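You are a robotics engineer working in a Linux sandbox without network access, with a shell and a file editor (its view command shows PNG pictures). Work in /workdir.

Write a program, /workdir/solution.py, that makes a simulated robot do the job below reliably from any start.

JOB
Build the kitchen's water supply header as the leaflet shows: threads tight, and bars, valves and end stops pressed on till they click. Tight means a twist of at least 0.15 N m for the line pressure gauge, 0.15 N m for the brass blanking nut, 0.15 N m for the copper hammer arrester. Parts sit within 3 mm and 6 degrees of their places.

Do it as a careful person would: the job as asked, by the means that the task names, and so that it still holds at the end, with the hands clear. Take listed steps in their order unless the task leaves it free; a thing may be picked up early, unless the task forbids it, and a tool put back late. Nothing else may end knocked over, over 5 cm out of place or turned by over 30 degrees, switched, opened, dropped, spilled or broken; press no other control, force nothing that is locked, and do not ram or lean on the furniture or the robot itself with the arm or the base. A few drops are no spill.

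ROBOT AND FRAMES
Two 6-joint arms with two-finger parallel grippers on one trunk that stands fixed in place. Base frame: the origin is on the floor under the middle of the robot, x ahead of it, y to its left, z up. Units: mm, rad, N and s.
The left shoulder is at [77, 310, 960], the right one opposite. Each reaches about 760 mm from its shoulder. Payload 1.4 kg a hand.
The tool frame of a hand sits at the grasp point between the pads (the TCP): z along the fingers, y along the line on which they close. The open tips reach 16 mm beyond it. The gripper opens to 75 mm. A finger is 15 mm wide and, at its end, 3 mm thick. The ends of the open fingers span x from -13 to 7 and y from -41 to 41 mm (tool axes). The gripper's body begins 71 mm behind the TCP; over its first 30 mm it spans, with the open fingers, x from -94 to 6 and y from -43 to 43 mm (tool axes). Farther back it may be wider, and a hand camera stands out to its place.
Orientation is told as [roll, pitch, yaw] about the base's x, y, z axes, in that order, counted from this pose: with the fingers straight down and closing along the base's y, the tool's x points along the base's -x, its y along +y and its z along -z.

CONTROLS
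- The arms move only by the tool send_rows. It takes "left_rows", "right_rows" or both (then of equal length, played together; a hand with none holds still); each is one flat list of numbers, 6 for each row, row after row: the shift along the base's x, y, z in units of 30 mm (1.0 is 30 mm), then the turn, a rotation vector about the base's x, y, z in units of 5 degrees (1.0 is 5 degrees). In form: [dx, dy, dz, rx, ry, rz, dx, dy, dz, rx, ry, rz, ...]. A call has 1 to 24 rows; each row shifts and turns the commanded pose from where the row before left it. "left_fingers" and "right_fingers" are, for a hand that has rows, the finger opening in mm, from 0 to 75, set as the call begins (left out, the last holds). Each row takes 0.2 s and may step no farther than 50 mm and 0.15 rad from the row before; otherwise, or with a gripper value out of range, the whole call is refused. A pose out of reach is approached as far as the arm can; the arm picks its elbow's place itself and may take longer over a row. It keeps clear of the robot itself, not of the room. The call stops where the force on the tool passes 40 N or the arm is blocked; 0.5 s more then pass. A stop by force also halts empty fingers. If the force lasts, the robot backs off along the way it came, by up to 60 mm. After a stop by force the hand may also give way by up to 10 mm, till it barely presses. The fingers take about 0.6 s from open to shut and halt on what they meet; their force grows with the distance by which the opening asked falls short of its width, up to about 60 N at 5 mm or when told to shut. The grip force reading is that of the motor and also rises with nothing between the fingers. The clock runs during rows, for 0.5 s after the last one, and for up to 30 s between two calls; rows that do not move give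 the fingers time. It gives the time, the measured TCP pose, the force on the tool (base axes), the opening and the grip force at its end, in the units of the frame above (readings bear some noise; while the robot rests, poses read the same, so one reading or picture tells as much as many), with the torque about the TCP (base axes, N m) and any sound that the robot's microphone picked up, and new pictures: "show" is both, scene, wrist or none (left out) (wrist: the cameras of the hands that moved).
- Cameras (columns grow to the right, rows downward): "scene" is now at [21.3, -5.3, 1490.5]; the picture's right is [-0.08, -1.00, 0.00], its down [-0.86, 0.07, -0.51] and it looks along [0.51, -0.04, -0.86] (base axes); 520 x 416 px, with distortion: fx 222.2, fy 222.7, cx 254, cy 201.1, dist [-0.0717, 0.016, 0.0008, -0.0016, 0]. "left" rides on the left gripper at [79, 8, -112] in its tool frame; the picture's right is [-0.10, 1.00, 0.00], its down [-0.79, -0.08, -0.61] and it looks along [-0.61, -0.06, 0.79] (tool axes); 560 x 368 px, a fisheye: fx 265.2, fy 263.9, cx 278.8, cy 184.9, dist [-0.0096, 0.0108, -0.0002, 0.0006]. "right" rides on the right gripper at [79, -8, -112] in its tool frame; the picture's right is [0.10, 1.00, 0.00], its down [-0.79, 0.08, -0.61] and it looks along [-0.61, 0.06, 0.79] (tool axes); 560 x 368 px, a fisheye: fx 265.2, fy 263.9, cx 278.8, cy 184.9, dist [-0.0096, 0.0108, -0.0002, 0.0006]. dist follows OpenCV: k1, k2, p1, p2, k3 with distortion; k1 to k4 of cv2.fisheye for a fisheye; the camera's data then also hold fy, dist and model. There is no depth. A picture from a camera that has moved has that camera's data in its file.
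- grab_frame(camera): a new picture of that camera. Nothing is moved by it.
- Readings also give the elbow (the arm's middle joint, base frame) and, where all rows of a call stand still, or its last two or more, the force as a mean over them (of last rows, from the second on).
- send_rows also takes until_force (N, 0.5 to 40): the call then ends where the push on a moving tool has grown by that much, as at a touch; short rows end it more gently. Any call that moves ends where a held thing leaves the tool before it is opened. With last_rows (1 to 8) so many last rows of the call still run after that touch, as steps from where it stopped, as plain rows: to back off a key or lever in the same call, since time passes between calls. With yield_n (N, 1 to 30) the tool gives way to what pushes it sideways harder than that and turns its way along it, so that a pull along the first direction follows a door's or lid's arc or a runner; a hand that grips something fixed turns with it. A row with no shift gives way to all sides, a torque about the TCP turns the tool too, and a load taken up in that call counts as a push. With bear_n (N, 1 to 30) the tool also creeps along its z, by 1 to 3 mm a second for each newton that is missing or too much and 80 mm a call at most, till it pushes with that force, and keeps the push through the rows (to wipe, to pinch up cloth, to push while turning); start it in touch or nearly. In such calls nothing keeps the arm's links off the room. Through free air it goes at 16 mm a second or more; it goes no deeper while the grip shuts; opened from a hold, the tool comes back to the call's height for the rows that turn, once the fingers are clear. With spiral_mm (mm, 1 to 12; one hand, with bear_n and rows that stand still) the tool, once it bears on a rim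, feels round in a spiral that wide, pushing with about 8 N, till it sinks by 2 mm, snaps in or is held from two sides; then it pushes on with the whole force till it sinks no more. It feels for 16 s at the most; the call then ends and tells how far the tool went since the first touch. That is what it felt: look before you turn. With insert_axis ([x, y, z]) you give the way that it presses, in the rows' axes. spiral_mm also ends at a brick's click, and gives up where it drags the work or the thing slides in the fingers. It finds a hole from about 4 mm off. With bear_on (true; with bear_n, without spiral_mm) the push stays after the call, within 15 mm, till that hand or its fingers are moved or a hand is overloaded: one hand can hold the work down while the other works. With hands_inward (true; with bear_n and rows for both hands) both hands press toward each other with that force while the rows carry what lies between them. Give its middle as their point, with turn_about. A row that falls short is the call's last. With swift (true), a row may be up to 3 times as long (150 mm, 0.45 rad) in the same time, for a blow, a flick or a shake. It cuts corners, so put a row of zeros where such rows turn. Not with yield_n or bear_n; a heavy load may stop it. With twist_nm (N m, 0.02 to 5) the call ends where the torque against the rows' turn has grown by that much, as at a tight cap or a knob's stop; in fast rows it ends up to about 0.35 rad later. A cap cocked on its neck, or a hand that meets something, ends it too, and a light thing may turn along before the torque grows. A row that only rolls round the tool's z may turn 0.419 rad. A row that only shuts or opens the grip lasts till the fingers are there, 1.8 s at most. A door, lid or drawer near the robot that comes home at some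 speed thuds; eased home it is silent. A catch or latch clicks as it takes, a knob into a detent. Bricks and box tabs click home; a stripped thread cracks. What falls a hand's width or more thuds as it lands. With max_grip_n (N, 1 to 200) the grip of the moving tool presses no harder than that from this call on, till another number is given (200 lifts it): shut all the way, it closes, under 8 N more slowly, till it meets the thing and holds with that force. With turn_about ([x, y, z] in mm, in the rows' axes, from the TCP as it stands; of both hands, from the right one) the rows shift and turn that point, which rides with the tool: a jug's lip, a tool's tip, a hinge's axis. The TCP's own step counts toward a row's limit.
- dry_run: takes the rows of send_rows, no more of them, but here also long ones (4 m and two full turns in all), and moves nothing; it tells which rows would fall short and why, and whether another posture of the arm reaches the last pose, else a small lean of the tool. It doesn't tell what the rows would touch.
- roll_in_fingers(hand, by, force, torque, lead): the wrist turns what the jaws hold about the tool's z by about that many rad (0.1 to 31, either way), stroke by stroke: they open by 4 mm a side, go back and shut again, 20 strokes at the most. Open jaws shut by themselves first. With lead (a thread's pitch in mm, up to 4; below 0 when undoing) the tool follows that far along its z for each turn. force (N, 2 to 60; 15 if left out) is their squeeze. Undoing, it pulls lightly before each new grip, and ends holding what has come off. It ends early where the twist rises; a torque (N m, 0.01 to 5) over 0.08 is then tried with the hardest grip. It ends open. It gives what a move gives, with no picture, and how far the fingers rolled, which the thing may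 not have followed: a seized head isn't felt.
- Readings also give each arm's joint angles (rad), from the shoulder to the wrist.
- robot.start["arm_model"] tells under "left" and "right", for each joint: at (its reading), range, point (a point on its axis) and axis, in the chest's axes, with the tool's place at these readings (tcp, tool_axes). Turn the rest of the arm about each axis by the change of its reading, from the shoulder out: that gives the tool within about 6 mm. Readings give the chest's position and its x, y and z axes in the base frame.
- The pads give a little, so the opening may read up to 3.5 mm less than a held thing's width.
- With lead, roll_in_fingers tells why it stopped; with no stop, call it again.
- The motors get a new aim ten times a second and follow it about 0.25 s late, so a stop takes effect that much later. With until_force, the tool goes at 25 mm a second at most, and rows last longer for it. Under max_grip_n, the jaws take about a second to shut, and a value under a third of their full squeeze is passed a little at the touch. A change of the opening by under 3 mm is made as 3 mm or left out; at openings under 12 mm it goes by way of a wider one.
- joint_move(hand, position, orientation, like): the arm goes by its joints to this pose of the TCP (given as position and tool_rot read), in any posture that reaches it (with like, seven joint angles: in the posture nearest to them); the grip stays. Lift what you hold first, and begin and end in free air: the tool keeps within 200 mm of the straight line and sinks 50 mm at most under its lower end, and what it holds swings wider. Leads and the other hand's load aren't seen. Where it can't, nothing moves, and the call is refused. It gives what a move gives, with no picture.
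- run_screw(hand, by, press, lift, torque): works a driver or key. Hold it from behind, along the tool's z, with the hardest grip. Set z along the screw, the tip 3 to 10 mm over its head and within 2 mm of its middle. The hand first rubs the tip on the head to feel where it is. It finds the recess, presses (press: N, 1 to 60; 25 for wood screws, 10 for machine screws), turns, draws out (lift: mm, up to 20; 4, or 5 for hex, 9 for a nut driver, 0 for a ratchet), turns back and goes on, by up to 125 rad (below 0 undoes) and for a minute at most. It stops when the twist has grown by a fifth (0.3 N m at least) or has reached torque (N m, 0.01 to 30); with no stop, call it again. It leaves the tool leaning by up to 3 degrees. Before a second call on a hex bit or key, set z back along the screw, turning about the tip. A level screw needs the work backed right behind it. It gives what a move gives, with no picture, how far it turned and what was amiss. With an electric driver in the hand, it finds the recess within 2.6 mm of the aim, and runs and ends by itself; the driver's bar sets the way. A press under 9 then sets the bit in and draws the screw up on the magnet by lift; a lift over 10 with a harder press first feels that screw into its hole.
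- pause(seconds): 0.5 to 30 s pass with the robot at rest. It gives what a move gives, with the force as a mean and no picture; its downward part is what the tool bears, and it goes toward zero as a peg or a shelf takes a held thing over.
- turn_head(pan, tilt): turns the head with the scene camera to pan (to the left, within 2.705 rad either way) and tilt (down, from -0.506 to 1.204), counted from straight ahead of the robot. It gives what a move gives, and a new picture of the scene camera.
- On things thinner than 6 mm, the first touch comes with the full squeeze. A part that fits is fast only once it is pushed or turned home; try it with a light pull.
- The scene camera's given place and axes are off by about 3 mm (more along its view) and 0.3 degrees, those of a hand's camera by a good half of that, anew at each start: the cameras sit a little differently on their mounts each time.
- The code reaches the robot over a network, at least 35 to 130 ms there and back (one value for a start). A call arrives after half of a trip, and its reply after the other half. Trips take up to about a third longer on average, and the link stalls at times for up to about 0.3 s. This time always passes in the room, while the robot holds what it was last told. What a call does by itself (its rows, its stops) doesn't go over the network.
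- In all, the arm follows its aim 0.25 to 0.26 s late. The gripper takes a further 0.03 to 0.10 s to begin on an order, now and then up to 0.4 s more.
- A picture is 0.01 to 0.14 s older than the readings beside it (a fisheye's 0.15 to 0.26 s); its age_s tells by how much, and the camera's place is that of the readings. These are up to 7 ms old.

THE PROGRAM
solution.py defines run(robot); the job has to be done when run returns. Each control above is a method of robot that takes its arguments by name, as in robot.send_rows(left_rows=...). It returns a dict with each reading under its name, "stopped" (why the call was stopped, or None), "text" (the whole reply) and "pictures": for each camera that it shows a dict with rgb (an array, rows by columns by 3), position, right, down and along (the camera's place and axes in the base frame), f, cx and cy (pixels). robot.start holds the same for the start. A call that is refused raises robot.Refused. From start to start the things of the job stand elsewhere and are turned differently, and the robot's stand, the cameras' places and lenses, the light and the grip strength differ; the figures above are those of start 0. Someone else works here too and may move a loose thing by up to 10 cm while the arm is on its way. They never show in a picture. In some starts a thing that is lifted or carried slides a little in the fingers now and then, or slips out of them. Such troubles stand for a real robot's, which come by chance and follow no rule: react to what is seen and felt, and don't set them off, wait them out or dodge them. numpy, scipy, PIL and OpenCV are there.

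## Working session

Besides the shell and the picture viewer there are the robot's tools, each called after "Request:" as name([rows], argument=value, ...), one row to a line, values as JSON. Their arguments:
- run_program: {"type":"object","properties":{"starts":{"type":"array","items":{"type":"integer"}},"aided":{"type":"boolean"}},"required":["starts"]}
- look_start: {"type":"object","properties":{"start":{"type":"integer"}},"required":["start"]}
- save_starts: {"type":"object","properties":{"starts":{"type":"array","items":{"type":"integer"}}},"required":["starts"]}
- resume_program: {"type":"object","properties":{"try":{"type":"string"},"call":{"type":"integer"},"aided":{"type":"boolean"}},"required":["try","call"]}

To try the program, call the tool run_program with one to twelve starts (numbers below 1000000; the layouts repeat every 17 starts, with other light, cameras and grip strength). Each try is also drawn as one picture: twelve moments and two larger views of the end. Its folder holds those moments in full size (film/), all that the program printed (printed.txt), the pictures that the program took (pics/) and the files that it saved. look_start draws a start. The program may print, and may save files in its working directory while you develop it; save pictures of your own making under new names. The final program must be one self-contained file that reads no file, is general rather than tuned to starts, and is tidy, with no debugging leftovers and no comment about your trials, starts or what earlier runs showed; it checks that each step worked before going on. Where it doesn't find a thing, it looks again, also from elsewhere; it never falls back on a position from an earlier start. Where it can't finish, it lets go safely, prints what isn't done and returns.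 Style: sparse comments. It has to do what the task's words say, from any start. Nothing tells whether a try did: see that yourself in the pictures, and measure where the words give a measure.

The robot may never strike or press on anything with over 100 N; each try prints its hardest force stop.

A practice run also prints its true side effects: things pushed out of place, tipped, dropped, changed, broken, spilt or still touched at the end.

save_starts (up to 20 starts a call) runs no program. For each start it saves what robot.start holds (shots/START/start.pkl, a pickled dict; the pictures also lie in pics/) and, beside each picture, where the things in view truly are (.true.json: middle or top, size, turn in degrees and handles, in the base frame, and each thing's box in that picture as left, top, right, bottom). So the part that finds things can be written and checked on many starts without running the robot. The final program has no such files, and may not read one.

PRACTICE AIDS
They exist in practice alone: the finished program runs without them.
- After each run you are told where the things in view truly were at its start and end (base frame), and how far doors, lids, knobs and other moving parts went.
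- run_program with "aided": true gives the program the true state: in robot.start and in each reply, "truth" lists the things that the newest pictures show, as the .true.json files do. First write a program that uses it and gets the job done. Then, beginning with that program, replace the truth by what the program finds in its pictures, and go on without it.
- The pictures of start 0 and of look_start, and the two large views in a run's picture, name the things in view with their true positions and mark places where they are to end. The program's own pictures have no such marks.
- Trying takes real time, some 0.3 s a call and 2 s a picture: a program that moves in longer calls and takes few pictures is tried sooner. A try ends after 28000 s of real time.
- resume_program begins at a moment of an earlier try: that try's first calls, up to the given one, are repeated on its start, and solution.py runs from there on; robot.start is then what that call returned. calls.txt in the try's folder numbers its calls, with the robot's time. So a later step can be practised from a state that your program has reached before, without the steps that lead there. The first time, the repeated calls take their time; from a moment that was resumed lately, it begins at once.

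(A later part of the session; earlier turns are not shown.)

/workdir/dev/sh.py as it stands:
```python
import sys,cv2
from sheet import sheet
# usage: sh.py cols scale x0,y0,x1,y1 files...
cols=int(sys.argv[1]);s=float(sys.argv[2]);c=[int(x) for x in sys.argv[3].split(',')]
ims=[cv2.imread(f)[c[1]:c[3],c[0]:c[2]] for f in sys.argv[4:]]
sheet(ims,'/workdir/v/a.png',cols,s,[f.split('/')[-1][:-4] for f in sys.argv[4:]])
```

```bash
cd /workdir; cat src/f_work.py
```

```text
# ---------------------------------------------------------------- handling

# How far over its seat a part first meets its mate, and below what height it has surely slipped in.
MATES = dict(bar=(21, 17), valve=(18, 14.8), pipe=(21.5, 16), stop=(18, 13.5),
             nut=(11.4, 9.9), gauge=(11.4, 9.9), arrester=(11.4, 9.9))
PITCH = 1.5
SEAT_OVER_VALVE = dict(pipe=36.5, stop=93.5)
# Where a mate may lie from the aim: along the line of sight, which a picture tells least well, and across it.
MISSES = np.array(list(itertools.product(np.arange(-15, 16) * 0.3, np.arange(-7, 8) * 0.3)))


class Lost(Trouble):
    """A thing isn't where it was thought to be."""

    def __init__(self, thing, how):
        super().__init__(f"the {thing.name} {how}")
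        self.thing = thing


def orbit(T, centre, angle, step=8):
    count = int(abs(angle) / DEG / step + 0.99)
    return [upright(centre, a) @ pose(-centre) @ T for a in np.linspace(0, angle, count + 1)[1:]]


def downward(forces):
    return -np.outer(forces, np.eye(6)[2])


def offsets(thing, seat):
    """Where a part's foot, or both ends of a bar, lie from the seat."""
    points = np.outer((-120, 120) if thing.kind == "bar" else 0, EX)
    return apply(inverse(seat) @ thing.T, points) - points


def height_over(thing, seat):
    return offsets(thing, seat)[:, 2].max()


def mated(thing, seat):
    play = dict(bar=6, pipe=5, stop=10).get(thing.kind, 4)
    return (stands(thing.T) and norm(offsets(thing, seat)[:, :2], axis=1).max() < play
            and height_over(thing, seat) < MATES[thing.kind][1])


def is_tight(twists):
    """Whether these twists beyond the free run, in N m, end well over what is asked."""
    return any(len(twists) >= count and np.mean(twists[-count:]) > least and twists[-1] > least
               for count, least in ((1, 0.4), (3, 0.27), (6, 0.19)))


def resting_doubts(thing):
    if thing.kind == "bar":
        return [spread([1, 1, 0.3], 0.3), spread([4, 4, 2], 2)]
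    if abs(thing.T[2, 2]) > 0.95:
        return [spread([1, 1, 0.2], [0.3, 0.3, 2]), spread([4, 4, 1], [3, 3, 15])]
    arm = lever(-thing.T[:3, :3] @ thing.shape.middle)
    return [arm @ doubt @ arm.T for doubt in (spread([1, 1, 0.3], 2), spread([4, 4, 2], 8))]


def grip_doubt(arm, thing, slide, pivot, across):
    """A thing in the fingers may slide along the pads and pivot between them, but hardly move across them."""
    M = lever(thing.p - apply(arm.T, PINCH)) @ both(arm.T[:3, :3])
    return M @ spread([slide, across, slide], [across, pivot, across]) @ M.T


class Hands(Rig):
    def __init__(self, robot):
        super().__init__(robot)
        self.known_grasps, self.unknown_ends = {}, set()
        self.taken_from = self.planned_grasp = None

    @property
    def board(self):
        return self.world.things[0]

    def go_home(self, arm):
        if norm(arm.T[:3, 3] - arm.home[:3, 3]) > 30:
            arm.go(arm.home, self.relief())

    def clear_for(self, arm):
        self.go_home(self.left if arm is self.right else self.right)

    def respin(self, thing, angle):
        turn = both(thing.T[:3, :3])
        self.rehome(thing, thing.holder, turn @ spread(0.2, [0.3, 0.3, 5]) @ turn.T)
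        thing.frame.value = thing.frame.value @ upright(0, angle)

    def spot(self, shot, thing, doubts):
        """Tells if a shot shows a thing within one of these doubts about its pose, and learns from it."""
        frame, fits = thing.frame, []
        spins = (0, 20, 40) if thing.kind in THREADED else (0, 180) if thing.kind == "bar" and not thing.holder else (0,)
        for (level, doubt), spin in itertools.product(enumerate(doubts), spins):
            thing.frame = frame
            self.rehome(thing, thing.holder, doubt)
            if spin:
                self.respin(thing, spin * DEG)
            found = self.world.match([shot], [thing], (6, 3, 1.5) if level else (3, 1.5))
            fits.append((quality(found) - 0.05 * level - 0.02 * (spin > 0) - 0.03 * (spin > 90), thing.frame, found))
            if spin == spins[-1] and max(quality(fit[2]) for fit in fits) > 0.58:
                break
        _, thing.frame, found = max(fits, key=lambda fit: fit[0])
        if quality(found) > 0.38:
            self.world.accept(found)
        else:
            thing.frame = frame
        self.trace("spot", thing, [round(100 * quality(fit[2])) for fit in fits])
        return quality(found) > 0.38

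    def find_lever(self, shot, thing):
        """Turns a valve about its axis where a shot shows its lever elsewhere, or none where it is expected."""
        T, scenery, spins, scores = thing.frame.value, self.world.scenery(shot), np.arange(-1, 89) * 4 * DEG, []
        for spin in spins:
            thing.frame.value = T @ upright(0, spin)
            scores.append(Outline(shot, thing, scenery, 2).blackness() if spin == 0 or not would_roll(thing, thing.T) else -3)
        thing.frame.value, present = T, max(scores[:3])
        self.trace("lever", thing, spins[np.argmax(scores)] / DEG, max(scores), present)
        if max(scores) > present + 4 and (max(scores) > 6 or present < -3.5):
            self.respin(thing, spins[np.argmax(scores)])
            self.world.accept(self.world.match([shot], [thing], (3, 1.5)))

    def get_bearings(self, shot, near):
        """Learns from the things around. Where they fit badly, the arm has strayed from its model and is placed anew."""
        arm, world = shot.arm, self.world
        found, base = world.match([shot], near), arm.base
        if quality(found) < 0.52:
            arm.base = world.add(Frame(base.value), spread(4, 0.1), [(base, np.eye(6))])
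            again = world.match([shot], near, (6, 3, 1.5))
            self.trace("bearings", arm, round(100 * quality(found)), round(100 * quality(again)), sum(s.count for s in again))
            if quality(again) > max(quality(found) + 0.1, 0.5):
                found = again
            else:
                arm.base = base
        world.accept([s for s in found if s.held > 0.4 * s.count])

    def look(self, arm, doubts):
        """Takes a picture of the things that are in doubt and of what stands around. Tells if it shows the first."""
        shot = self.shoot(arm)
        self.get_bearings(shot, [t for t in self.world.things if t not in doubts and norm(t.p - arm.T[:3, 3]) < 200 + t.shape.reach])
        seen = [self.spot(shot, thing, levels) for thing, levels in doubts.items()]
        for thing in itertools.compress(doubts, seen):
            if thing.kind == "valve":
                self.find_lever(shot, thing)
        self.settle()
        self.shown(shot, list(doubts))
        return seen[0]

    def grasps(self, thing):
        key = thing.name, stands(thing.T)
        if key not in self.known_grasps:
            self.known_grasps[key] = Grasps(thing, key[1])
        return self.known_grasps[key]

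    def plan(self, thing, goal, toll=2):
        starts = [thing.T]
        if not stands(thing.T) and (thing in self.unknown_ends):
            starts.append(end_over_end(thing, thing.T))
        return first_leg(self.arms, thing, starts, self.grasps(thing), goal, self.board, self.relief([thing]), toll)

    def swap_ends(self, thing):
        self.attach(thing, thing, end_over_end(thing, thing.T), spread(0.1, 0.1))

    def opening(self, arm, thing, poses):
        """The finger gap that leaves the most room around a thing."""
        relief, width = self.relief([thing]), span(thing, inverse(thing.T) @ poses[0])
        spares = np.array([7, 10, 14, 18, 24, 30][:6 if stands(thing.T) else 4])
        fingers = [hand_points(width + spare, arm.sign)[:FINGER_POINTS] for spare in spares]
        room = np.minimum(spares / 2, [relief.clearance(carried(np.array(poses), points)).min() + 2 for points in fingers])
        return min(75, width + spares[np.argmax(room + spares / 100)])

    def reach(self, arm, thing, grasp, gap):
        """Brings the open fingers around a thing, if a look from above it finds it in place."""
        self.clear_for(arm)
        relief, tool = self.relief(), thing.T @ grasp
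        top = apply(thing.T, thing.shape.corners)[:, 2].max() - apply(tool, PINCH)[2]
        way = np.array(arm.way_out(tool, relief, arm.skin(gap), 3)[:max(4, int(top / 9) + 5)])
        arm.go(way[-1], relief, gap)
        if not self.look(arm, {thing: resting_doubts(thing)}):
            raise Lost(thing, "isn't where it was")
        if thing.kind not in KEYED or thing.kind == "valve" and lies(thing.T):
            grasp = spin_between(grasp, inverse(thing.T) @ tool) @ grasp
        way = [shifted(thing.T @ grasp, T[:3, 3] - tool[:3, 3]) for T in way[::-1]]
        if self.leeway(arm, way[-1], [thing]) < -1 or norm((way[-1] - tool)[:3, 3]) > 45:
            raise Trouble(f"the {thing.name} has to be taken another way")
        tool, way = way[-1], [T for T in way if arm.ease(T) > -3]
        arm.play_path(subdivide([arm.T, way[0]], 12, 6) + way[1:], rest=1, free=True)
        if not (arm.creep(tool, 1.4, point=PINCH) or arm.creep(tool, 2.2, 1, PINCH)):
            arm.barred.append(tool)
            self.withdraw(arm, arm.T)
            raise Trouble(f"something is in the way at the {thing.name}")

    def take(self, arm, thing, grasp):
        self.reach(arm, thing, grasp, self.opening(arm, thing, [thing.T @ grasp]))
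        arm.set_fingers(0)
        self.taken_from, self.planned_grasp = thing.T, grasp
        doubt = grip_doubt(arm, thing, 0.3, 0.5, 1.2) if stands(thing.T) else grip_doubt(arm, thing, 1, 2, 2)
        self.rehome(thing, arm, doubt + spread(0.01, [0.01, 0.01, 1.5]))
        self.check_grip(arm)

    def rake(self, thing):
        """Draws a thing that is hard to grip where it is to a better spot, if there is a way to."""
        relief, without = self.relief(), self.relief([thing])
        for shift in better_spots(self.arms, thing, self.grasps(thing), self.board, without):
            cost, arm, start, sweep = raking(self.arms, thing, shift, relief, without)
            if cost == np.inf:
                continue
            self.trace("rake", thing, arm.side, cost, shift, start[:3, 3], start[:3, 2], start[:3, 1])
            self.reach(arm, thing, inverse(thing.T) @ start, 0)
            start = arm.T
            for T in subdivide([start, shifted(start, sweep + 4 * unit(sweep))], 20, 5):
                arm.follow([T], mm=5)
                if norm(arm.T[:3, 3] - T[:3, 3]) > 9:
                    break
            self.attach(thing, thing, shifted(thing.T, (arm.T - start)[:3, 3] * [1, 1, 0] + shift - sweep), spread(1, 1))
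            self.withdraw(arm, shifted(arm.T, -4 * unit(shift)))
            raise Lost(thing, "had to be raked to another spot")

    def check_grip(self, arm):
        thing = arm.load
        if arm.gap < min(WIDTHS[thing.kind], span(thing, inverse(thing.frame.value))) - 7:
            self.rehome(thing, None, spread(1, 1))
            raise Lost(thing, "isn't in the fingers")

    def check_load(self, arm, others=()):
        self.check_grip(arm)
        thing = arm.load
        doubts = [grip_doubt(arm, thing, *level) for level in ((0.4, 0.5, 0.2), (5, 3, 0.7), (12, 12, 3))]
        if not self.look(arm, {thing: doubts, **dict(others)}):
            raise Trouble(f"the {thing.name} can't be made out in the fingers")

    def leaning(self, mate, seat):
        """The doubts about a pipe under an end stop's seat. Its lean is judged afresh at each look."""
        if mate.kind != "pipe":
            return {}
        foot = shifted(seat, EZ * (SEAT_OVER_VALVE["pipe"] - SEAT_OVER_VALVE["stop"]))
        self.attach(mate, self.board, foot, spread(0.3, 0.1))
        return {mate: [spread(0.1, [1.5, 1.5, 1]), spread(0.3, [4, 4, 1])]}

    def release(self, arm, T):
        """Takes the force off the held thing, lets go of it and rises clear."""
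        thing = arm.load
        arm.push(T, [0, 0, -WEIGHTS[thing.kind]], 2 + int(abs(arm.wrench[2]) / 5))
        gap = self.opening(arm, thing, [T])
        self.rehome(thing, None, spread(0.7, 1))
        arm.wrench = np.zeros(6)
        arm.set_fingers(gap)
        self.withdraw(arm, T)

    def withdraw(self, arm, T):
        way = arm.way_out(T, self.relief(), arm.skin(), 3)
        arm.play_path(way[1:] or way, rest=1, free=True)

    def holding(self, arm, T, height=0.0, aside=0.0):
        """The tool's pose that puts the held thing at this pose, or over it; a round thing may end turned."""
        grasp = inverse(arm.load.frame.value)
        if arm.load.kind not in KEYED:
            grasp = spin_between(grasp, self.planned_grasp) @ grasp
        return shifted(T, EZ * height + aside) @ grasp

    def leeway(self, arm, tools, without=()):
        """The lesser of the joints' ease and of the room around the hand, at each of these poses."""
        return np.minimum(arm.ease(tools), arm.room(tools, self.relief(without), hand_points(arm.gap + 7 * arm.shut, arm.sign)))

    def set_down(self, arm, T):
        thing = arm.load
        arm.go(self.holding(arm, T, 14), self.relief())
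        self.check_load(arm)
        if self.leeway(arm, self.holding(arm, T, 3)) < 0:
            raise Trouble(f"the {thing.name} sits badly in the fingers")
        self.land(arm, T)

    def land(self, arm, T):
        thing = arm.load
        arm.follow([self.holding(arm, T, 4)], mm=4, free=True)
        arm.play_path([self.holding(arm, T, h) for h in (2, 0, -1, -1)], downward([0, 0, 1, 2]))
        self.release(arm, self.holding(arm, T))
        T = T @ spin_between(inverse(thing.T), inverse(T))
        T = shifted(T, (apply(thing.T, thing.shape.middle) - apply(T, thing.shape.middle)) * [1, 1, 0])
        self.attach(thing, self.board, T, spread([1.2, 1.2, 0.4], [0.2, 0.2, 2]))
        if not self.look(arm, {thing: resting_doubts(thing)}):
            raise Lost(thing, "didn't stay where it was put")

    def put_away(self, arm):
        """Sets the held thing down wherever the present grip allows."""
        thing = arm.load
        choices = rests(thing, self.board, self.relief(), True, 60) + [(self.taken_from, np.where(YAWS > 0, np.inf, 20))]
        poses = np.array([T @ SPINS for T, _ in choices]).reshape(-1, 4, 4)
        tools = poses @ self.holding(arm, np.eye(4))
        leeway = self.leeway(arm, tools)
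        costs = np.ravel([extra for _, extra in choices]) + 30 / np.maximum(leeway, 0.1) - 30 * np.minimum(leeway, 0) + tools[:, 2, 2]
        arm.go(self.holding(arm, poses[costs.argmin()], 14), self.relief())
        self.land(arm, poses[costs.argmin()])

    def descend(self, arm, T):
        """Comes straight down to where the held thing should meet its mate, and bears on it lightly."""
        arm.follow([shifted(T, EZ * 4)], mm=4, free=True)
        arm.creep(shifted(T, EZ * 4), point=arm.load.frame.value[:3, 3])
        if arm.load.kind == "bar":
            depths, forces = (-1.5, 1, 3, 5, 8, 10), (0, 0, 0.5, 1, 1, 1)
        else:
            depths, forces = (-1.5, 1, 1, 1, 1, 1), (0, 0, 1, 2.5, 4, 4)
        arm.play_path([shifted(T, -EZ * depth) for depth in depths], downward(forces), rest=1)
        if arm.load.kind == "pipe" and 1 < (T - arm.T)[2, 3] < 7:
            arm.push(shifted(T, -EZ), [0, 0, -8], 3, rest=1)

    def lower(self, arm, place, mate):
        """Brings the held thing down on its mate, trying the likeliest spots till it slips in."""
        thing = arm.load
        lip, hover = MATES[thing.kind][0], 20 if thing.kind == "stop" else 11
        chances = np.exp(-0.5 * norm(MISSES / [1.6, 0.8], axis=1) ** 1.5)
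        arm.go(self.holding(arm, place(), lip + hover), self.relief())
        for _ in range(14):
            self.check_load(arm, self.leaning(mate, place()))
            if self.leeway(arm, self.holding(arm, place(), 3)) < 0 or hides_lever(arm, thing, inverse(thing.frame.value), 62):
                raise Trouble(f"the {thing.name} sits badly in the fingers")
            sight = unit(thing.p - arm.stance.carry(arm.mount)[0][:3, 3])
            axes = rot(EZ * heading(sight))[:, :2]
            lean = (apply(mate.T, 2 * mate.shape.middle) - place()[:3, 3]) @ axes * [0, mate.kind == "pipe"]
            T = self.holding(arm, place(), lip, axes @ (MISSES[chances.argmax()] + lean))
            self.descend(arm, T)
            self.trace("lower", thing, _, axes @ (MISSES[chances.argmax()] + lean), difference(thing.T, place()))
            self.check_load(arm)
            self.trace("lower", thing, _, axes @ (MISSES[chances.argmax()] + lean), difference(thing.T, place()))
            if mated(thing, place()):
                return
            # A picture tells the distance of a held thing poorly; the height at which it met the rim tells it better.
            error = lip + 0.4 - height_over(thing, place())
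            if thing.kind != "bar" and 0.8 < abs(error) < 6:
                shift = 0.7 * error * sight / min(sight[2], -0.4)
                thing.frame.value = shifted(thing.frame.value, shift @ arm.T[:3, :3])
            landed = (thing.p - place()[:3, 3]) @ axes - lean
            chances *= 1 - 0.7 * np.exp(-0.5 * norm(MISSES - landed, axis=1) ** 2)
            arm.push(T, [0, 0, 0], 2)
            arm.follow([shifted(T, EZ * hover)], mm=6, free=True, rest=1)
        raise Trouble(f"the {thing.name} doesn't go in")

    def press(self, arm, place):
        """Pushes the held thing home, harder and harder till it clicks; a pipe only has to reach its stop."""
        thing, loose = arm.load, False
        if thing.kind == "bar" and thing not in self.clicked:
            arm.follow([self.holding(arm, place(), 8)], mm=4, free=True)
            self.check_load(arm)
            arm.creep(self.holding(arm, place(), 7), 1.0, point=thing.frame.value[:3, 3])
        T = self.holding(arm, place())
        try:
            for force in (4, 9, 14, 19, 24, 28, 32):
                path = blend(arm.T, T, 3) + [T] * 2 if force == 4 else [T] * 3
                forces = np.linspace(-arm.wrench[2], force, len(path) + 1)[1:] if force > 4 else (1, 1, 1, 2.5, 4)
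                arm.play_path(path, downward(forces), rest=1)
                self.trace("press", thing, force, arm.force, difference(thing.T, place()))
                height = height_over(thing, place())
                loose |= force == 9 and thing.kind == "valve" and height < 2.5
                if thing in self.clicked or thing.kind == "pipe" and force >= 9 or loose and force >= 19:
                    break
                if height < -10:
                    raise Trouble(f"the {thing.name} has missed its seat")
        except Stopped as stop:
            print(f"pressing the {thing.name}: {stop}")
        self.check_grip(arm)
        self.release(arm, T)

    def catch_thread(self, arm, place):
        """Gives the held part a first turn while bearing on it."""
        path = np.array(orbit(self.holding(arm, place(), height_over(arm.load, place())), place()[:3, 3], -60 * DEG, 6))
        path = path[:max(2, np.cumprod(self.leeway(arm, path) > 1.5).sum())]
        arm.play_path(path, downward([4] * len(path)))
        self.check_load(arm)
        self.release(arm, path[-1])

    def best_stroke(self, thing, seat):
        grasps, relief, choices = self.grasps(thing), self.relief([thing]), []
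        for arm in self.arms:
            costs = grasps.base + np.maximum(*(grasps.around(arm, upright(p), relief) for p in (thing.p, seat[:3, 3])))
            for steps in (3, 4, 6, 9, 12):
                stroke = over_stroke(costs, steps)
                choices.append((stroke.min() + 20 / steps, arm, grasps.poses[best(stroke)], YAWS[steps]))
        return min(choices, key=lambda choice: choice[0])[1:]

    def stroke(self, arm, start, centre, angle, twists, free_twist):
        """Grips and turns clockwise, noting the twist. Once the free twist is given, it goes in short pieces and ends where it is tight."""
        arm.set_fingers(0)
        # In a wide grip the twist rises faster, so its pieces are shorter.
        path = orbit(start, centre, -angle, 8 if free_twist is None else 4 if arm.gap < 40 else 2)
        for piece in [[start] + path] if free_twist is None else [path[i:i + 2] for i in range(0, len(path), 2)]:
            arm.play_path(piece, downward([3] * len(piece)))
            twists.append(arm.torque[2] + cross(arm.T[:3, 3] - centre, arm.force)[2] / 1000)
            self.trace("turn", arm, difference(arm.T, piece[-1]), arm.torque[2] * 10, twists[-1] * 10, arm.force, arm.gap)
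            if free_twist is not None and is_tight(np.array(twists) - free_twist):
                return piece[-1], True
        return path[-1], False

    def screw(self, thing, place):
        """Turns a part that has caught its thread, stroke by stroke, till it is tight twice in a row."""
        arm, grasp, angle = self.best_stroke(thing, place())
        height = height_over(thing, place())
        start = pose(place()[:3, 3] + EZ * height) @ grasp
        gap = self.opening(arm, thing, orbit(start, place()[:3, 3], -angle))
        self.trace("stroke", thing, arm.side, apply(grasp, PINCH), angle / DEG, gap)
        self.reach(arm, thing, inverse(thing.T) @ start, gap)
        free, last, lowest, idle, was_tight = [0.08], [], np.inf, 0, False
        for count in itertools.count(1):
            centre, free_twist = place()[:3, 3], min(np.median(free), 0.15)
            start = pose(centre + EZ * max(height, 0)) @ grasp
            arm.creep(start, 3, point=PINCH)
            if height < 1:
                end, tight = self.stroke(arm, start, centre, angle, last, free_twist)
            else:
                end, tight = self.stroke(arm, start, centre, angle, free, None)
            turned = wrap(heading(start[:3, 1]) - heading(end[:3, 1]))
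            arm.push(end, [0, 0, 0], 1, fingers=gap)
            arm.play_path([end] + orbit(end, centre, turned), rest=1, free=True)
            height, idle = height - PITCH * turned / (2 * np.pi), idle + turned
            thing.frame.value = upright([*thing.p[:2], centre[2] + height], heading(thing.T[:3, 0]) - turned)
            if count % 4 == 0 or height < 1.5:
                doubts = [spread([0.3, 0.3, 1], [1, 1, 15]), spread(2, [3, 3, 20])]
                if not self.look(arm, {thing: doubts}) or not mated(thing, place()):
                    raise Lost(thing, "has left its thread")
                height = height_over(thing, place())
                if height < lowest - 0.5:
                    lowest, idle = height, 0
            self.trace("screw", thing, count, height, int(tight), idle / DEG, np.median(free) * 10)
            if tight and was_tight or idle > 3.2 * np.pi:
                break
            was_tight = tight
        self.withdraw(arm, start)
        if height > 1.2:
            raise Trouble(f"the {thing.name} doesn't run down its thread")
        if not tight:
            raise Trouble(f"the {thing.name} isn't tight yet")
        print(f"the {thing.name} is tight at {last[-1] - free_twist:.2f} N m")
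```

```bash
cd /workdir; cat src/g_find.py
```

```text
# ---------------------------------------------------------------- finding

GRID = np.stack(np.meshgrid(np.arange(250, 790, 5.0), np.arange(-680, 681, 5.0), [0], indexing="ij"), -1).reshape(-1, 3)
FLATS = ("board", "tray")
HEAD_VIEWS = ((0, 0.95), (0.3, 1.1), (-0.3, 0.85))
BOARD_VIEWS = ((-60, 90, 172, -30, 12), (10, 60, 142, -55, 42), (30, 70, 122, 5, 42), (-20, 10, 102, -25, 30), (-170, 130, 122, -45, 5))
TRAY_VIEWS = ((40, -10, 150, -30, 35), (30, 30, 150, 30, 30), (-70, 20, 150, 0, 5), (-140, -40, 130, 25, 0), (-110, 90, 130, -30, 5))
SLOTS = list(zip(np.linspace(-112, 112, 5), ("red", "blue", "blue", "red", "blue")))
TRAY_SEATS = (
    [("bar", "red", upright([10, 70, 0.5])), ("arrester", "", upright([84.3, -2, 0.4]))]
    + [("stop", "", upright([x, -72, 0.4])) for x, _ in SLOTS],
    [("bar", "blue", upright([10.3, -70.3, 0.6]))]
    + [("valve", colour, upright([x + 0.4, 2, 0.4], -np.pi / 2)) for x, colour in SLOTS]
    + [("pipe", colour, upright([x, 68, 0])) for x, colour in SLOTS])


def attitudes(thing):
    """The ways in which a thing may rest, with its first mark over the origin."""
    yaws = np.arange(-12, 13, 4) * DEG if thing.kind in FLATS else YAWS if thing.kind == "bar" else [0]
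    turns = [rot(EZ * yaw) for yaw in yaws]
    if thing.kind == "bar":
        turns += [turn @ rot(EX * side * np.pi / 2) for turn in turns for side in (1, -1)]
    elif thing.kind not in FLATS:
        tips, yaws = ((66, 90), YAWS[::3]) if thing.kind == "gauge" else ((90,), YAWS[:18:3])
        turns += [rot(EZ * yaw) @ rot(EY * tip * DEG) @ rot(EZ * np.pi / 2) for yaw in yaws for tip in tips]
        turns += [rot(EX * np.pi)] * (thing.kind == "gauge")
    return [pose([*-(R @ thing.shape.marks[0][1])[:2], -(thing.shape.corners @ R[2]).min()], R) for R in turns]


def variants(thing, T):
    """The poses that fill about the same room as this one."""
    spins = dict(bar=YAWS[::18], valve=YAWS[::3], nut=YAWS[:6:3], gauge=YAWS[:6:3], arrester=YAWS[:6:3]).get(thing.kind, [0])
    one_way = thing.kind in ("valve", "gauge", "bar") or thing.kind == "arrester" and stands(T)
    poses = [end @ upright(0, spin) for end in ([T] if one_way else [T, end_over_end(thing, T)]) for spin in spins]
    return [T for T in poses if not would_roll(thing, T)]


class Colours:
    """What a shot shows of each paint, outside of the things that are known."""

    def __init__(self, shot, world):
        self.shot, self.view, self.maps = shot, inverse(shot.camera()[0]), {}
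        self.open = np.ones(shot.rgb.shape[:2], np.uint8)
        for _, shape, T in world.scenery(shot):
            for corners, (_, paint, *_) in zip(shape.parts, shape.solids):
                X = apply(T, (corners[:, None] + corners).reshape(-1, 3) / 2 if len(corners) == 8 else corners)
                if paint not in (PAINT["wood"], PAINT["green"]) and (X[:, 2] > 5).any():
                    cv2.fillConvexPoly(self.open, cv2.convexHull(np.round(shot.lens.project(X[X[:, 2] > 5])).astype(np.int32)), 0)
        self.open = cv2.erode(self.open, np.ones((3, 3), np.uint8))
        self.tints = cv2.GaussianBlur(colour_features(shot.rgb), (0, 0), 1.5 if shot.arm else 0.6)
        seen, rows, columns = self.pixels(GRID[::7] + EZ * BENCH_HEIGHT)
        around = self.tints[rows[seen], columns[seen]]
        around = around[norm(around - TINTS[PAINT["bench"]], axis=1) < 0.3]
        self.bench = np.median(np.vstack([around, TINTS[PAINT["bench"]]]), 0)

    def pixels(self, points):
        X = apply(self.view, points)
        uv = self.shot.lens.project(X)
        seen = self.shot.shows(uv) & (X[..., 2] > 5)
        columns, rows = np.moveaxis(np.round(uv * seen[..., None]).astype(int), -1, 0)
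        return seen & (self.open[rows, columns] > 0), rows, columns

    def likeness(self, paint, points):
        if paint not in self.maps:
            neutral = paint in (PAINT["white"], PAINT["black"])
            weights = np.float32([1, 1, 1 if neutral else 0.3])
            want, step = (TINTS[paint] - TINTS[PAINT["bench"]]) * weights, (self.tints - self.bench) * weights
            along = step @ unit(want)
            self.maps[paint] = (np.clip(2 * along / norm(want) - 0.3, 0, 1)
                                * np.clip(5 * along / (norm(step, axis=2) + 1e-6) - 3.6, 0, 1)).astype(np.float32)
            if neutral:
                greenness = -self.tints[..., 0] - np.minimum(self.tints[..., 1], 0)
                self.maps[paint] *= np.clip(2 - 13 * greenness, 0, 1)
        seen, rows, columns = self.pixels(points)
        return np.array([self.maps[paint][rows, columns] * seen, seen])


def colour_votes(thing, colours, floor):
    """Poses of a thing for which the shots show its paints, each with a score; the best first."""
    def score(marks, T, cells):
        like, seen = sum(np.max([c.likeness(paint, cells + apply(T, point)) for paint in paints], 0)
                         for c in colours for paints, point in marks)
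        return like / (seen + 0.5 * len(marks))

    marks, votes, likely = thing.shape.marks, [], {}
    halo = [(marks[0][0], point) for point in RING[::3] * (thing.shape.reach + 15)]
    for number, T in enumerate(attitudes(thing)):
        height = round(apply(T, marks[0][1])[2] / 4)
        if height not in likely:
            first = score(marks[:1], T, floor)
            likely[height] = floor[np.argsort(-first)[:min(1500, (first > 0.1).sum())]]
        cells = likely[height]
        scores = score(marks, T, cells) - score(halo, pose(apply(T, thing.shape.middle) * [1, 1, 0]), cells)
        votes += [(s, number, shifted(T, cell)) for s, cell in zip(scores, cells) if s > 0.12]
    return sorted(votes, key=lambda vote: -vote[0])


def candidates(thing, colours, floor):
    """The best poses of a thing by colour, spot by spot."""
    votes = colour_votes(thing, colours, floor)
    middles = np.reshape([apply(T, thing.shape.middle)[:2] for *_, T in votes], (-1, 2))
    left = np.ones(len(votes), bool)
    while left.any():
        top = left.argmax()
        near = left & (norm(middles - middles[top], axis=1) < max(22, 0.7 * thing.shape.reach))
        left &= ~near
        poses = {}
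        for i in np.flatnonzero(near):
            if votes[i][0] > 0.7 * votes[top][0]:
                poses.setdefault(votes[i][1], votes[i][2])
        yield apply(votes[top][2], thing.shape.middle), list(poses.values())


def merit(sightings):
    return sum(s.held - 0.3 * s.count for s in sightings)


def convincing(sightings):
    return [s for s in sightings if s.held > 0.35 * s.count]


def new_thing(kind, colour="", frame=None):
    return Thing(kind, colour, SHAPES[kind](colour) if colour else SHAPES[kind](), frame)


class Finder(Hands):
    def __init__(self, robot):
        super().__init__(robot)
        self.elusive = set()

    def floor(self):
        """The grid of spots, each at the height of the bench, tray, board or bar there."""
        x, y, _ = (GRID - self.board.p).T
        grid = GRID[(x > -255) & (x < np.where(abs(y) < 455, 150, 230)) & (abs(y) < 600)] + EZ * BENCH_HEIGHT
        for flat in (t for t in self.world.things if t.kind in FLATS or t.kind == "bar" and stands(t.T)):
            corner = flat.shape.parts[0].max(0)
            grid[(abs(apply(inverse(flat.T), grid)) < corner)[:, :2].all(1), 2] = flat.p[2] + corner[2]
        return grid

    def find_flat(self, shots, kind, shape, seats=()):
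        """Finds the board or a tray in the last overview; a tray comes with the parts that it should hold."""
        world, shot, fits = self.world, shots[-1], []
        spots = candidates(Thing(kind, "", shape), [Colours(shot, world)], GRID + EZ * BENCH_HEIGHT)
        for _, (T, *_) in itertools.islice(spots, 3):
            things = [Thing(kind, "", shape, world.add(Frame(T), spread([12, 12, 0.7], [0.05, 0.05, 3])))]
            for part, colour, seat in seats:
                link = things[0].frame, lever(T[:3, :3] @ seat[:3, 3])
                doubt = spread([0.8, 0.8, 0.3], [0.1, 0.1, 0.3 if part == "bar" else 15])
                things.append(new_thing(part, colour, world.add(Frame(T @ seat), doubt, [link])))
            fits.append((things, world.match([shot], things, (3, 1.5))))
        things, sightings = max(fits, key=lambda fit: merit(fit[1]), default=((), ()))
        self.trace("flat", things[0], [round(quality(f[1]) * 100) for f in fits])
        if quality(sightings) > 0.35:
            world.things += things
            world.accept(convincing(sightings))
        self.settle(shots)
        return quality(sightings) > 0.35

    def learn(self, shot, widths=()):
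        """Learns from the known things in a shot. If they fit badly without a search, the shot is placed by them alone."""
        world = self.world
        found = world.match([shot], world.things, widths)
        if not widths and quality(found) < 0.5 and sum(s.count for s in found) > 50:
            shot.mount = world.add(Frame(shot.mount.value), spread(5, 0.1), [(shot.mount, np.eye(6))])
            found = world.match([shot], world.things, (6, 3, 1.5))
        world.accept(convincing(found))

    def review(self, shots):
        """Fits everything to all these shots anew, and drops the parts that they don't show."""
        world = self.world
        found = [s for shot in shots for s in world.match([shot], world.things)]
        for thing in world.things[:]:
            q = quality([s for s in found if s.thing is thing and s.shot.arm])
            self.trace("review", thing, round(q * 100))
            if thing.kind not in FLATS and q < 0.42:
                world.things.remove(thing)
        world.sightings = []
        world.accept([s for s in convincing(found) if s.thing in world.things])
        self.settle(shots)

    def survey(self):
        """Finds the board and the trays, and learns the arms' errors from close views of them."""
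        for arm in self.arms:
            arm.follow([shifted(arm.T, EZ * max(0, 950 - arm.T[2, 3])), arm.home])
        flats = [("board", board_shape()), *(("tray", tray_shape(i), TRAY_SEATS[i]) for i in (0, 1))]
        shots = []
        for view in HEAD_VIEWS:
            if flats:
                shots.append(self.overview(*view))
            while flats and self.find_flat(shots, *flats[0]):
                flats.pop(0)
        if flats:
            raise Trouble(f"a {flats[0][0]} is nowhere in sight")
        trays = [t for t in self.world.things if t.kind == "tray"]
        for arm in self.arms:
            tray = max(trays, key=lambda t: arm.sign * t.p[1])
            for middle, views in ((self.board.p, BOARD_VIEWS), (tray.p, TRAY_VIEWS)):
                for x, y, z, yaw, tilt in views:
                    poses = (tool_pose(middle + [x, arm.sign * y, z], arm.sign * yaw * DEG, t * DEG) for t in range(tilt, 66, 5))
                    for T in itertools.islice((T for T in poses if arm.ease(T) > 7), 1):
                        arm.follow([T], rest=1)
                        shots.append(self.shoot(arm))
                        self.learn(shots[-1], (6, 3, 1.5))
            arm.follow([arm.home])
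        self.review(shots)
        return shots

    def viewpoints(self, point):
        """An arm, and two poses from which its camera has a close, free view of a point."""
        relief = self.relief()
        ways = np.array(list(itertools.product((0, 45, 90), np.arange(0, 51, 5) * DEG, YAWS)))
        poses = np.array([tool_pose(point, yaw, tilt) @ pose([-20, 0, -100 - 25 * tilt - extra]) for extra, tilt, yaw in ways])
        choices = []
        for arm in self.arms:
            eyes = (poses @ arm.given_mount)[:, :3, 3]
            costs = ways[:, 0] / 60 + ways[:, 1] ** 2 + 3 * relief.hides(point, eyes)
            costs[(arm.ease(poses) < 3) | (arm.room(poses, relief, arm.skin(75)) < 15)] = np.inf
            first = costs.argmin()
            again = costs + 3 * np.maximum(1 - norm(eyes - eyes[first], axis=1) / 150, 0)
            choices.append((costs.min() + again.min(), arm, poses[[first, again.argmin()]]))
        cost, arm, views = min(choices, key=lambda choice: choice[0])
        return arm, views if np.isfinite(cost) else []

    def close_shots(self, point, count=2):
        arm, views = self.viewpoints(point)
        shots = []
        for T in views[:count]:
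            self.clear_for(arm)
            arm.go(T, self.relief(), 75)
            shots.append(self.shoot(arm))
            self.learn(shots[-1])
        return shots

    def fit(self, thing, poses, shots, widths):
        """Fits a thing's outline from each of these poses; gives the best pose, its frame and its sightings."""
        fits = []
        for T in poses:
            if abs(T[2, 2]) > 0.99 and thing.kind != "bar":
                doubt = spread([3, 3, 0.7], [0.3, 0.3, 15])
            else:
                arm = lever(-T[:3, :3] @ thing.shape.middle)
                doubt = arm @ spread([4, 4, 3], 5 if thing.kind == "bar" else 12) @ arm.T
            thing.frame = self.world.add(Frame(T), doubt)
            found = self.world.match(shots, [thing], widths)
            fits.append((found[0].shot.camera()[0] @ found[0].T if found else T, thing.frame, found))
        return max(fits, key=lambda fit: merit(fit[2]))

    def make_out(self, thing, poses, shots):
        T, *_ = self.fit(thing, poses, shots, (3, 1.5))
        return self.fit(thing, variants(thing, T), shots, (1.5,))[1:]

    def clashes(self, thing):
        """Whether a thing would lie inside others, as only a pipe does in its rack or its valve."""
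        points = apply(thing.T, 0.75 * thing.shape.skin + 0.25 * thing.shape.middle)
        others = [t for t in self.world.things if thing.kind != "pipe" or t.kind not in ("tray", "valve")]
        return np.mean(np.min([t.shape.distance(apply(inverse(t.T), points)) for t in others], 0) < -2.5) > 0.08

    def take_in(self, thing, poses, shots):
        """Tells if these close shots show the thing at one of these poses, and takes it in if so."""
        thing.frame, found = self.make_out(thing, poses, shots)
        twin = dict(nut="stop", stop="nut").get(thing.kind)
        rival = self.make_out(new_thing(twin), poses, shots)[1] if twin and quality(found) > 0.46 else []
        self.trace("examine", thing, thing.p, thing.T[:3, 2], len(poses), round(quality(found) * 100), round(merit(found)), round(merit(rival)), self.clashes(thing))
        least = 15 if thing in self.elusive else 28
        seen = quality(found) > 0.46 and merit(found) > max(merit(rival), least) and not self.clashes(thing)
        if seen:
            self.world.things.append(thing)
            self.world.accept(found)
        return seen

    def spots(self, thing, shots, point, radius, count):
        """The likeliest spots for a thing around a point, by the colours in these shots."""
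        floor = self.floor()
        floor = floor[norm((floor - point)[:, :2], axis=1) < radius + thing.shape.reach]
        return list(itertools.islice(candidates(thing, [Colours(s, self.world) for s in shots], floor), count)) if shots else []

    def searches(self):
        """Sets of shots of the whole bench, each more thorough than the last."""
        for view in HEAD_VIEWS[:2]:
            for arm in self.arms:
                self.go_home(arm)
            yield [self.overview(*view)]
        for side, x in itertools.product((1, -1), (-160, 30)):
            yield [shot for y in (40, 200, 360, 500)
                   for shot in self.close_shots(np.array([self.board.p[0] + x, side * y, BENCH_HEIGHT + 20]), 1)]

    def search(self, thing, shots, centre, radius):
        """Examines the likeliest spots for a thing: around the centre in these shots, and then everywhere."""
        tried = []
        for wide in itertools.chain([shots], self.searches()):
            for point, _ in self.spots(thing, wide, centre, radius, 3):
                if all(norm(point - other) > 20 for other in tried):
                    tried.append(point)
                    close = self.close_shots(point)
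                    seen = any(self.take_in(thing, poses, close) for _, poses in self.spots(thing, close, point, 30, 2))
                    self.settle(shots)
                    if seen:
                        return
            radius = np.inf
        thing.frame = None
        self.elusive.add(thing)
        raise Trouble(f"the {thing.name} can't be found")

    def find(self, thing, shots=(), seat=None):
        """Looks for a thing: first where it was last seen, and on its seat if it may have dropped there."""
        axis = np.zeros(3)
        if thing.frame:
            last = thing.T
            axis, centre = last[:3, 2], apply(last, thing.shape.middle)
            shots = self.close_shots(centre)
            guesses = [[last]]
            if norm((last - seat)[:2, 3]) < 30:
                guesses.append([shifted(seat, EZ * height) for height in np.arange(0, MATES[thing.kind][0] + 1, 3)])
            if not (shots and any(self.take_in(thing, poses, shots) for poses in guesses)):
                self.search(thing, shots, centre, 130)
        else:
            self.search(thing, shots, self.board.p, np.inf)
        # A valve looks alike at both ends; they are still known if it has only rolled or been shifted.
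        if thing.kind == "valve" and abs(thing.T[:3, 2] @ axis) < 0.85:
            self.unknown_ends.add(thing)
        elif thing.kind == "valve" and thing.T[:3, 2] @ axis < 0:
            self.swap_ends(thing)
        self.settle(shots)
```

```bash
cd /workdir; ls runs/062_start520/pics/*.png | tail -30; cd dev; python3 sh.py 3 1 0,0,560,368 $(ls ../runs/062_start520/pics/*left.png | tail -9)
```

```text
runs/062_start520/pics/614_left.png
runs/062_start520/pics/620_left.png
runs/062_start520/pics/627_left.png
runs/062_start520/pics/635_left.png
runs/062_start520/pics/637_left.png
runs/062_start520/pics/647_right.png
runs/062_start520/pics/649_right.png
runs/062_start520/pics/653_left.png
runs/062_start520/pics/655_left.png
runs/062_start520/pics/657_left.png
runs/062_start520/pics/659_left.png
runs/062_start520/pics/661_scene.png
runs/062_start520/pics/663_left.png
runs/062_start520/pics/665_left.png
runs/062_start520/pics/667_scene.png
runs/062_start520/pics/669_left.png
runs/062_start520/pics/672_left.png
runs/062_start520/pics/674_left.png
runs/062_start520/pics/676_left.png
runs/062_start520/pics/678_left.png
runs/062_start520/pics/680_left.png
runs/062_start520/pics/682_scene.png
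runs/062_start520/pics/684_left.png
runs/062_start520/pics/686_left.png
runs/062_start520/pics/688_left.png
runs/062_start520/pics/690_left.png
runs/062_start520/pics/692_left.png
runs/062_start520/pics/694_left.png
runs/062_start520/pics/696_left.png
runs/062_start520/pics/698_left.png
```

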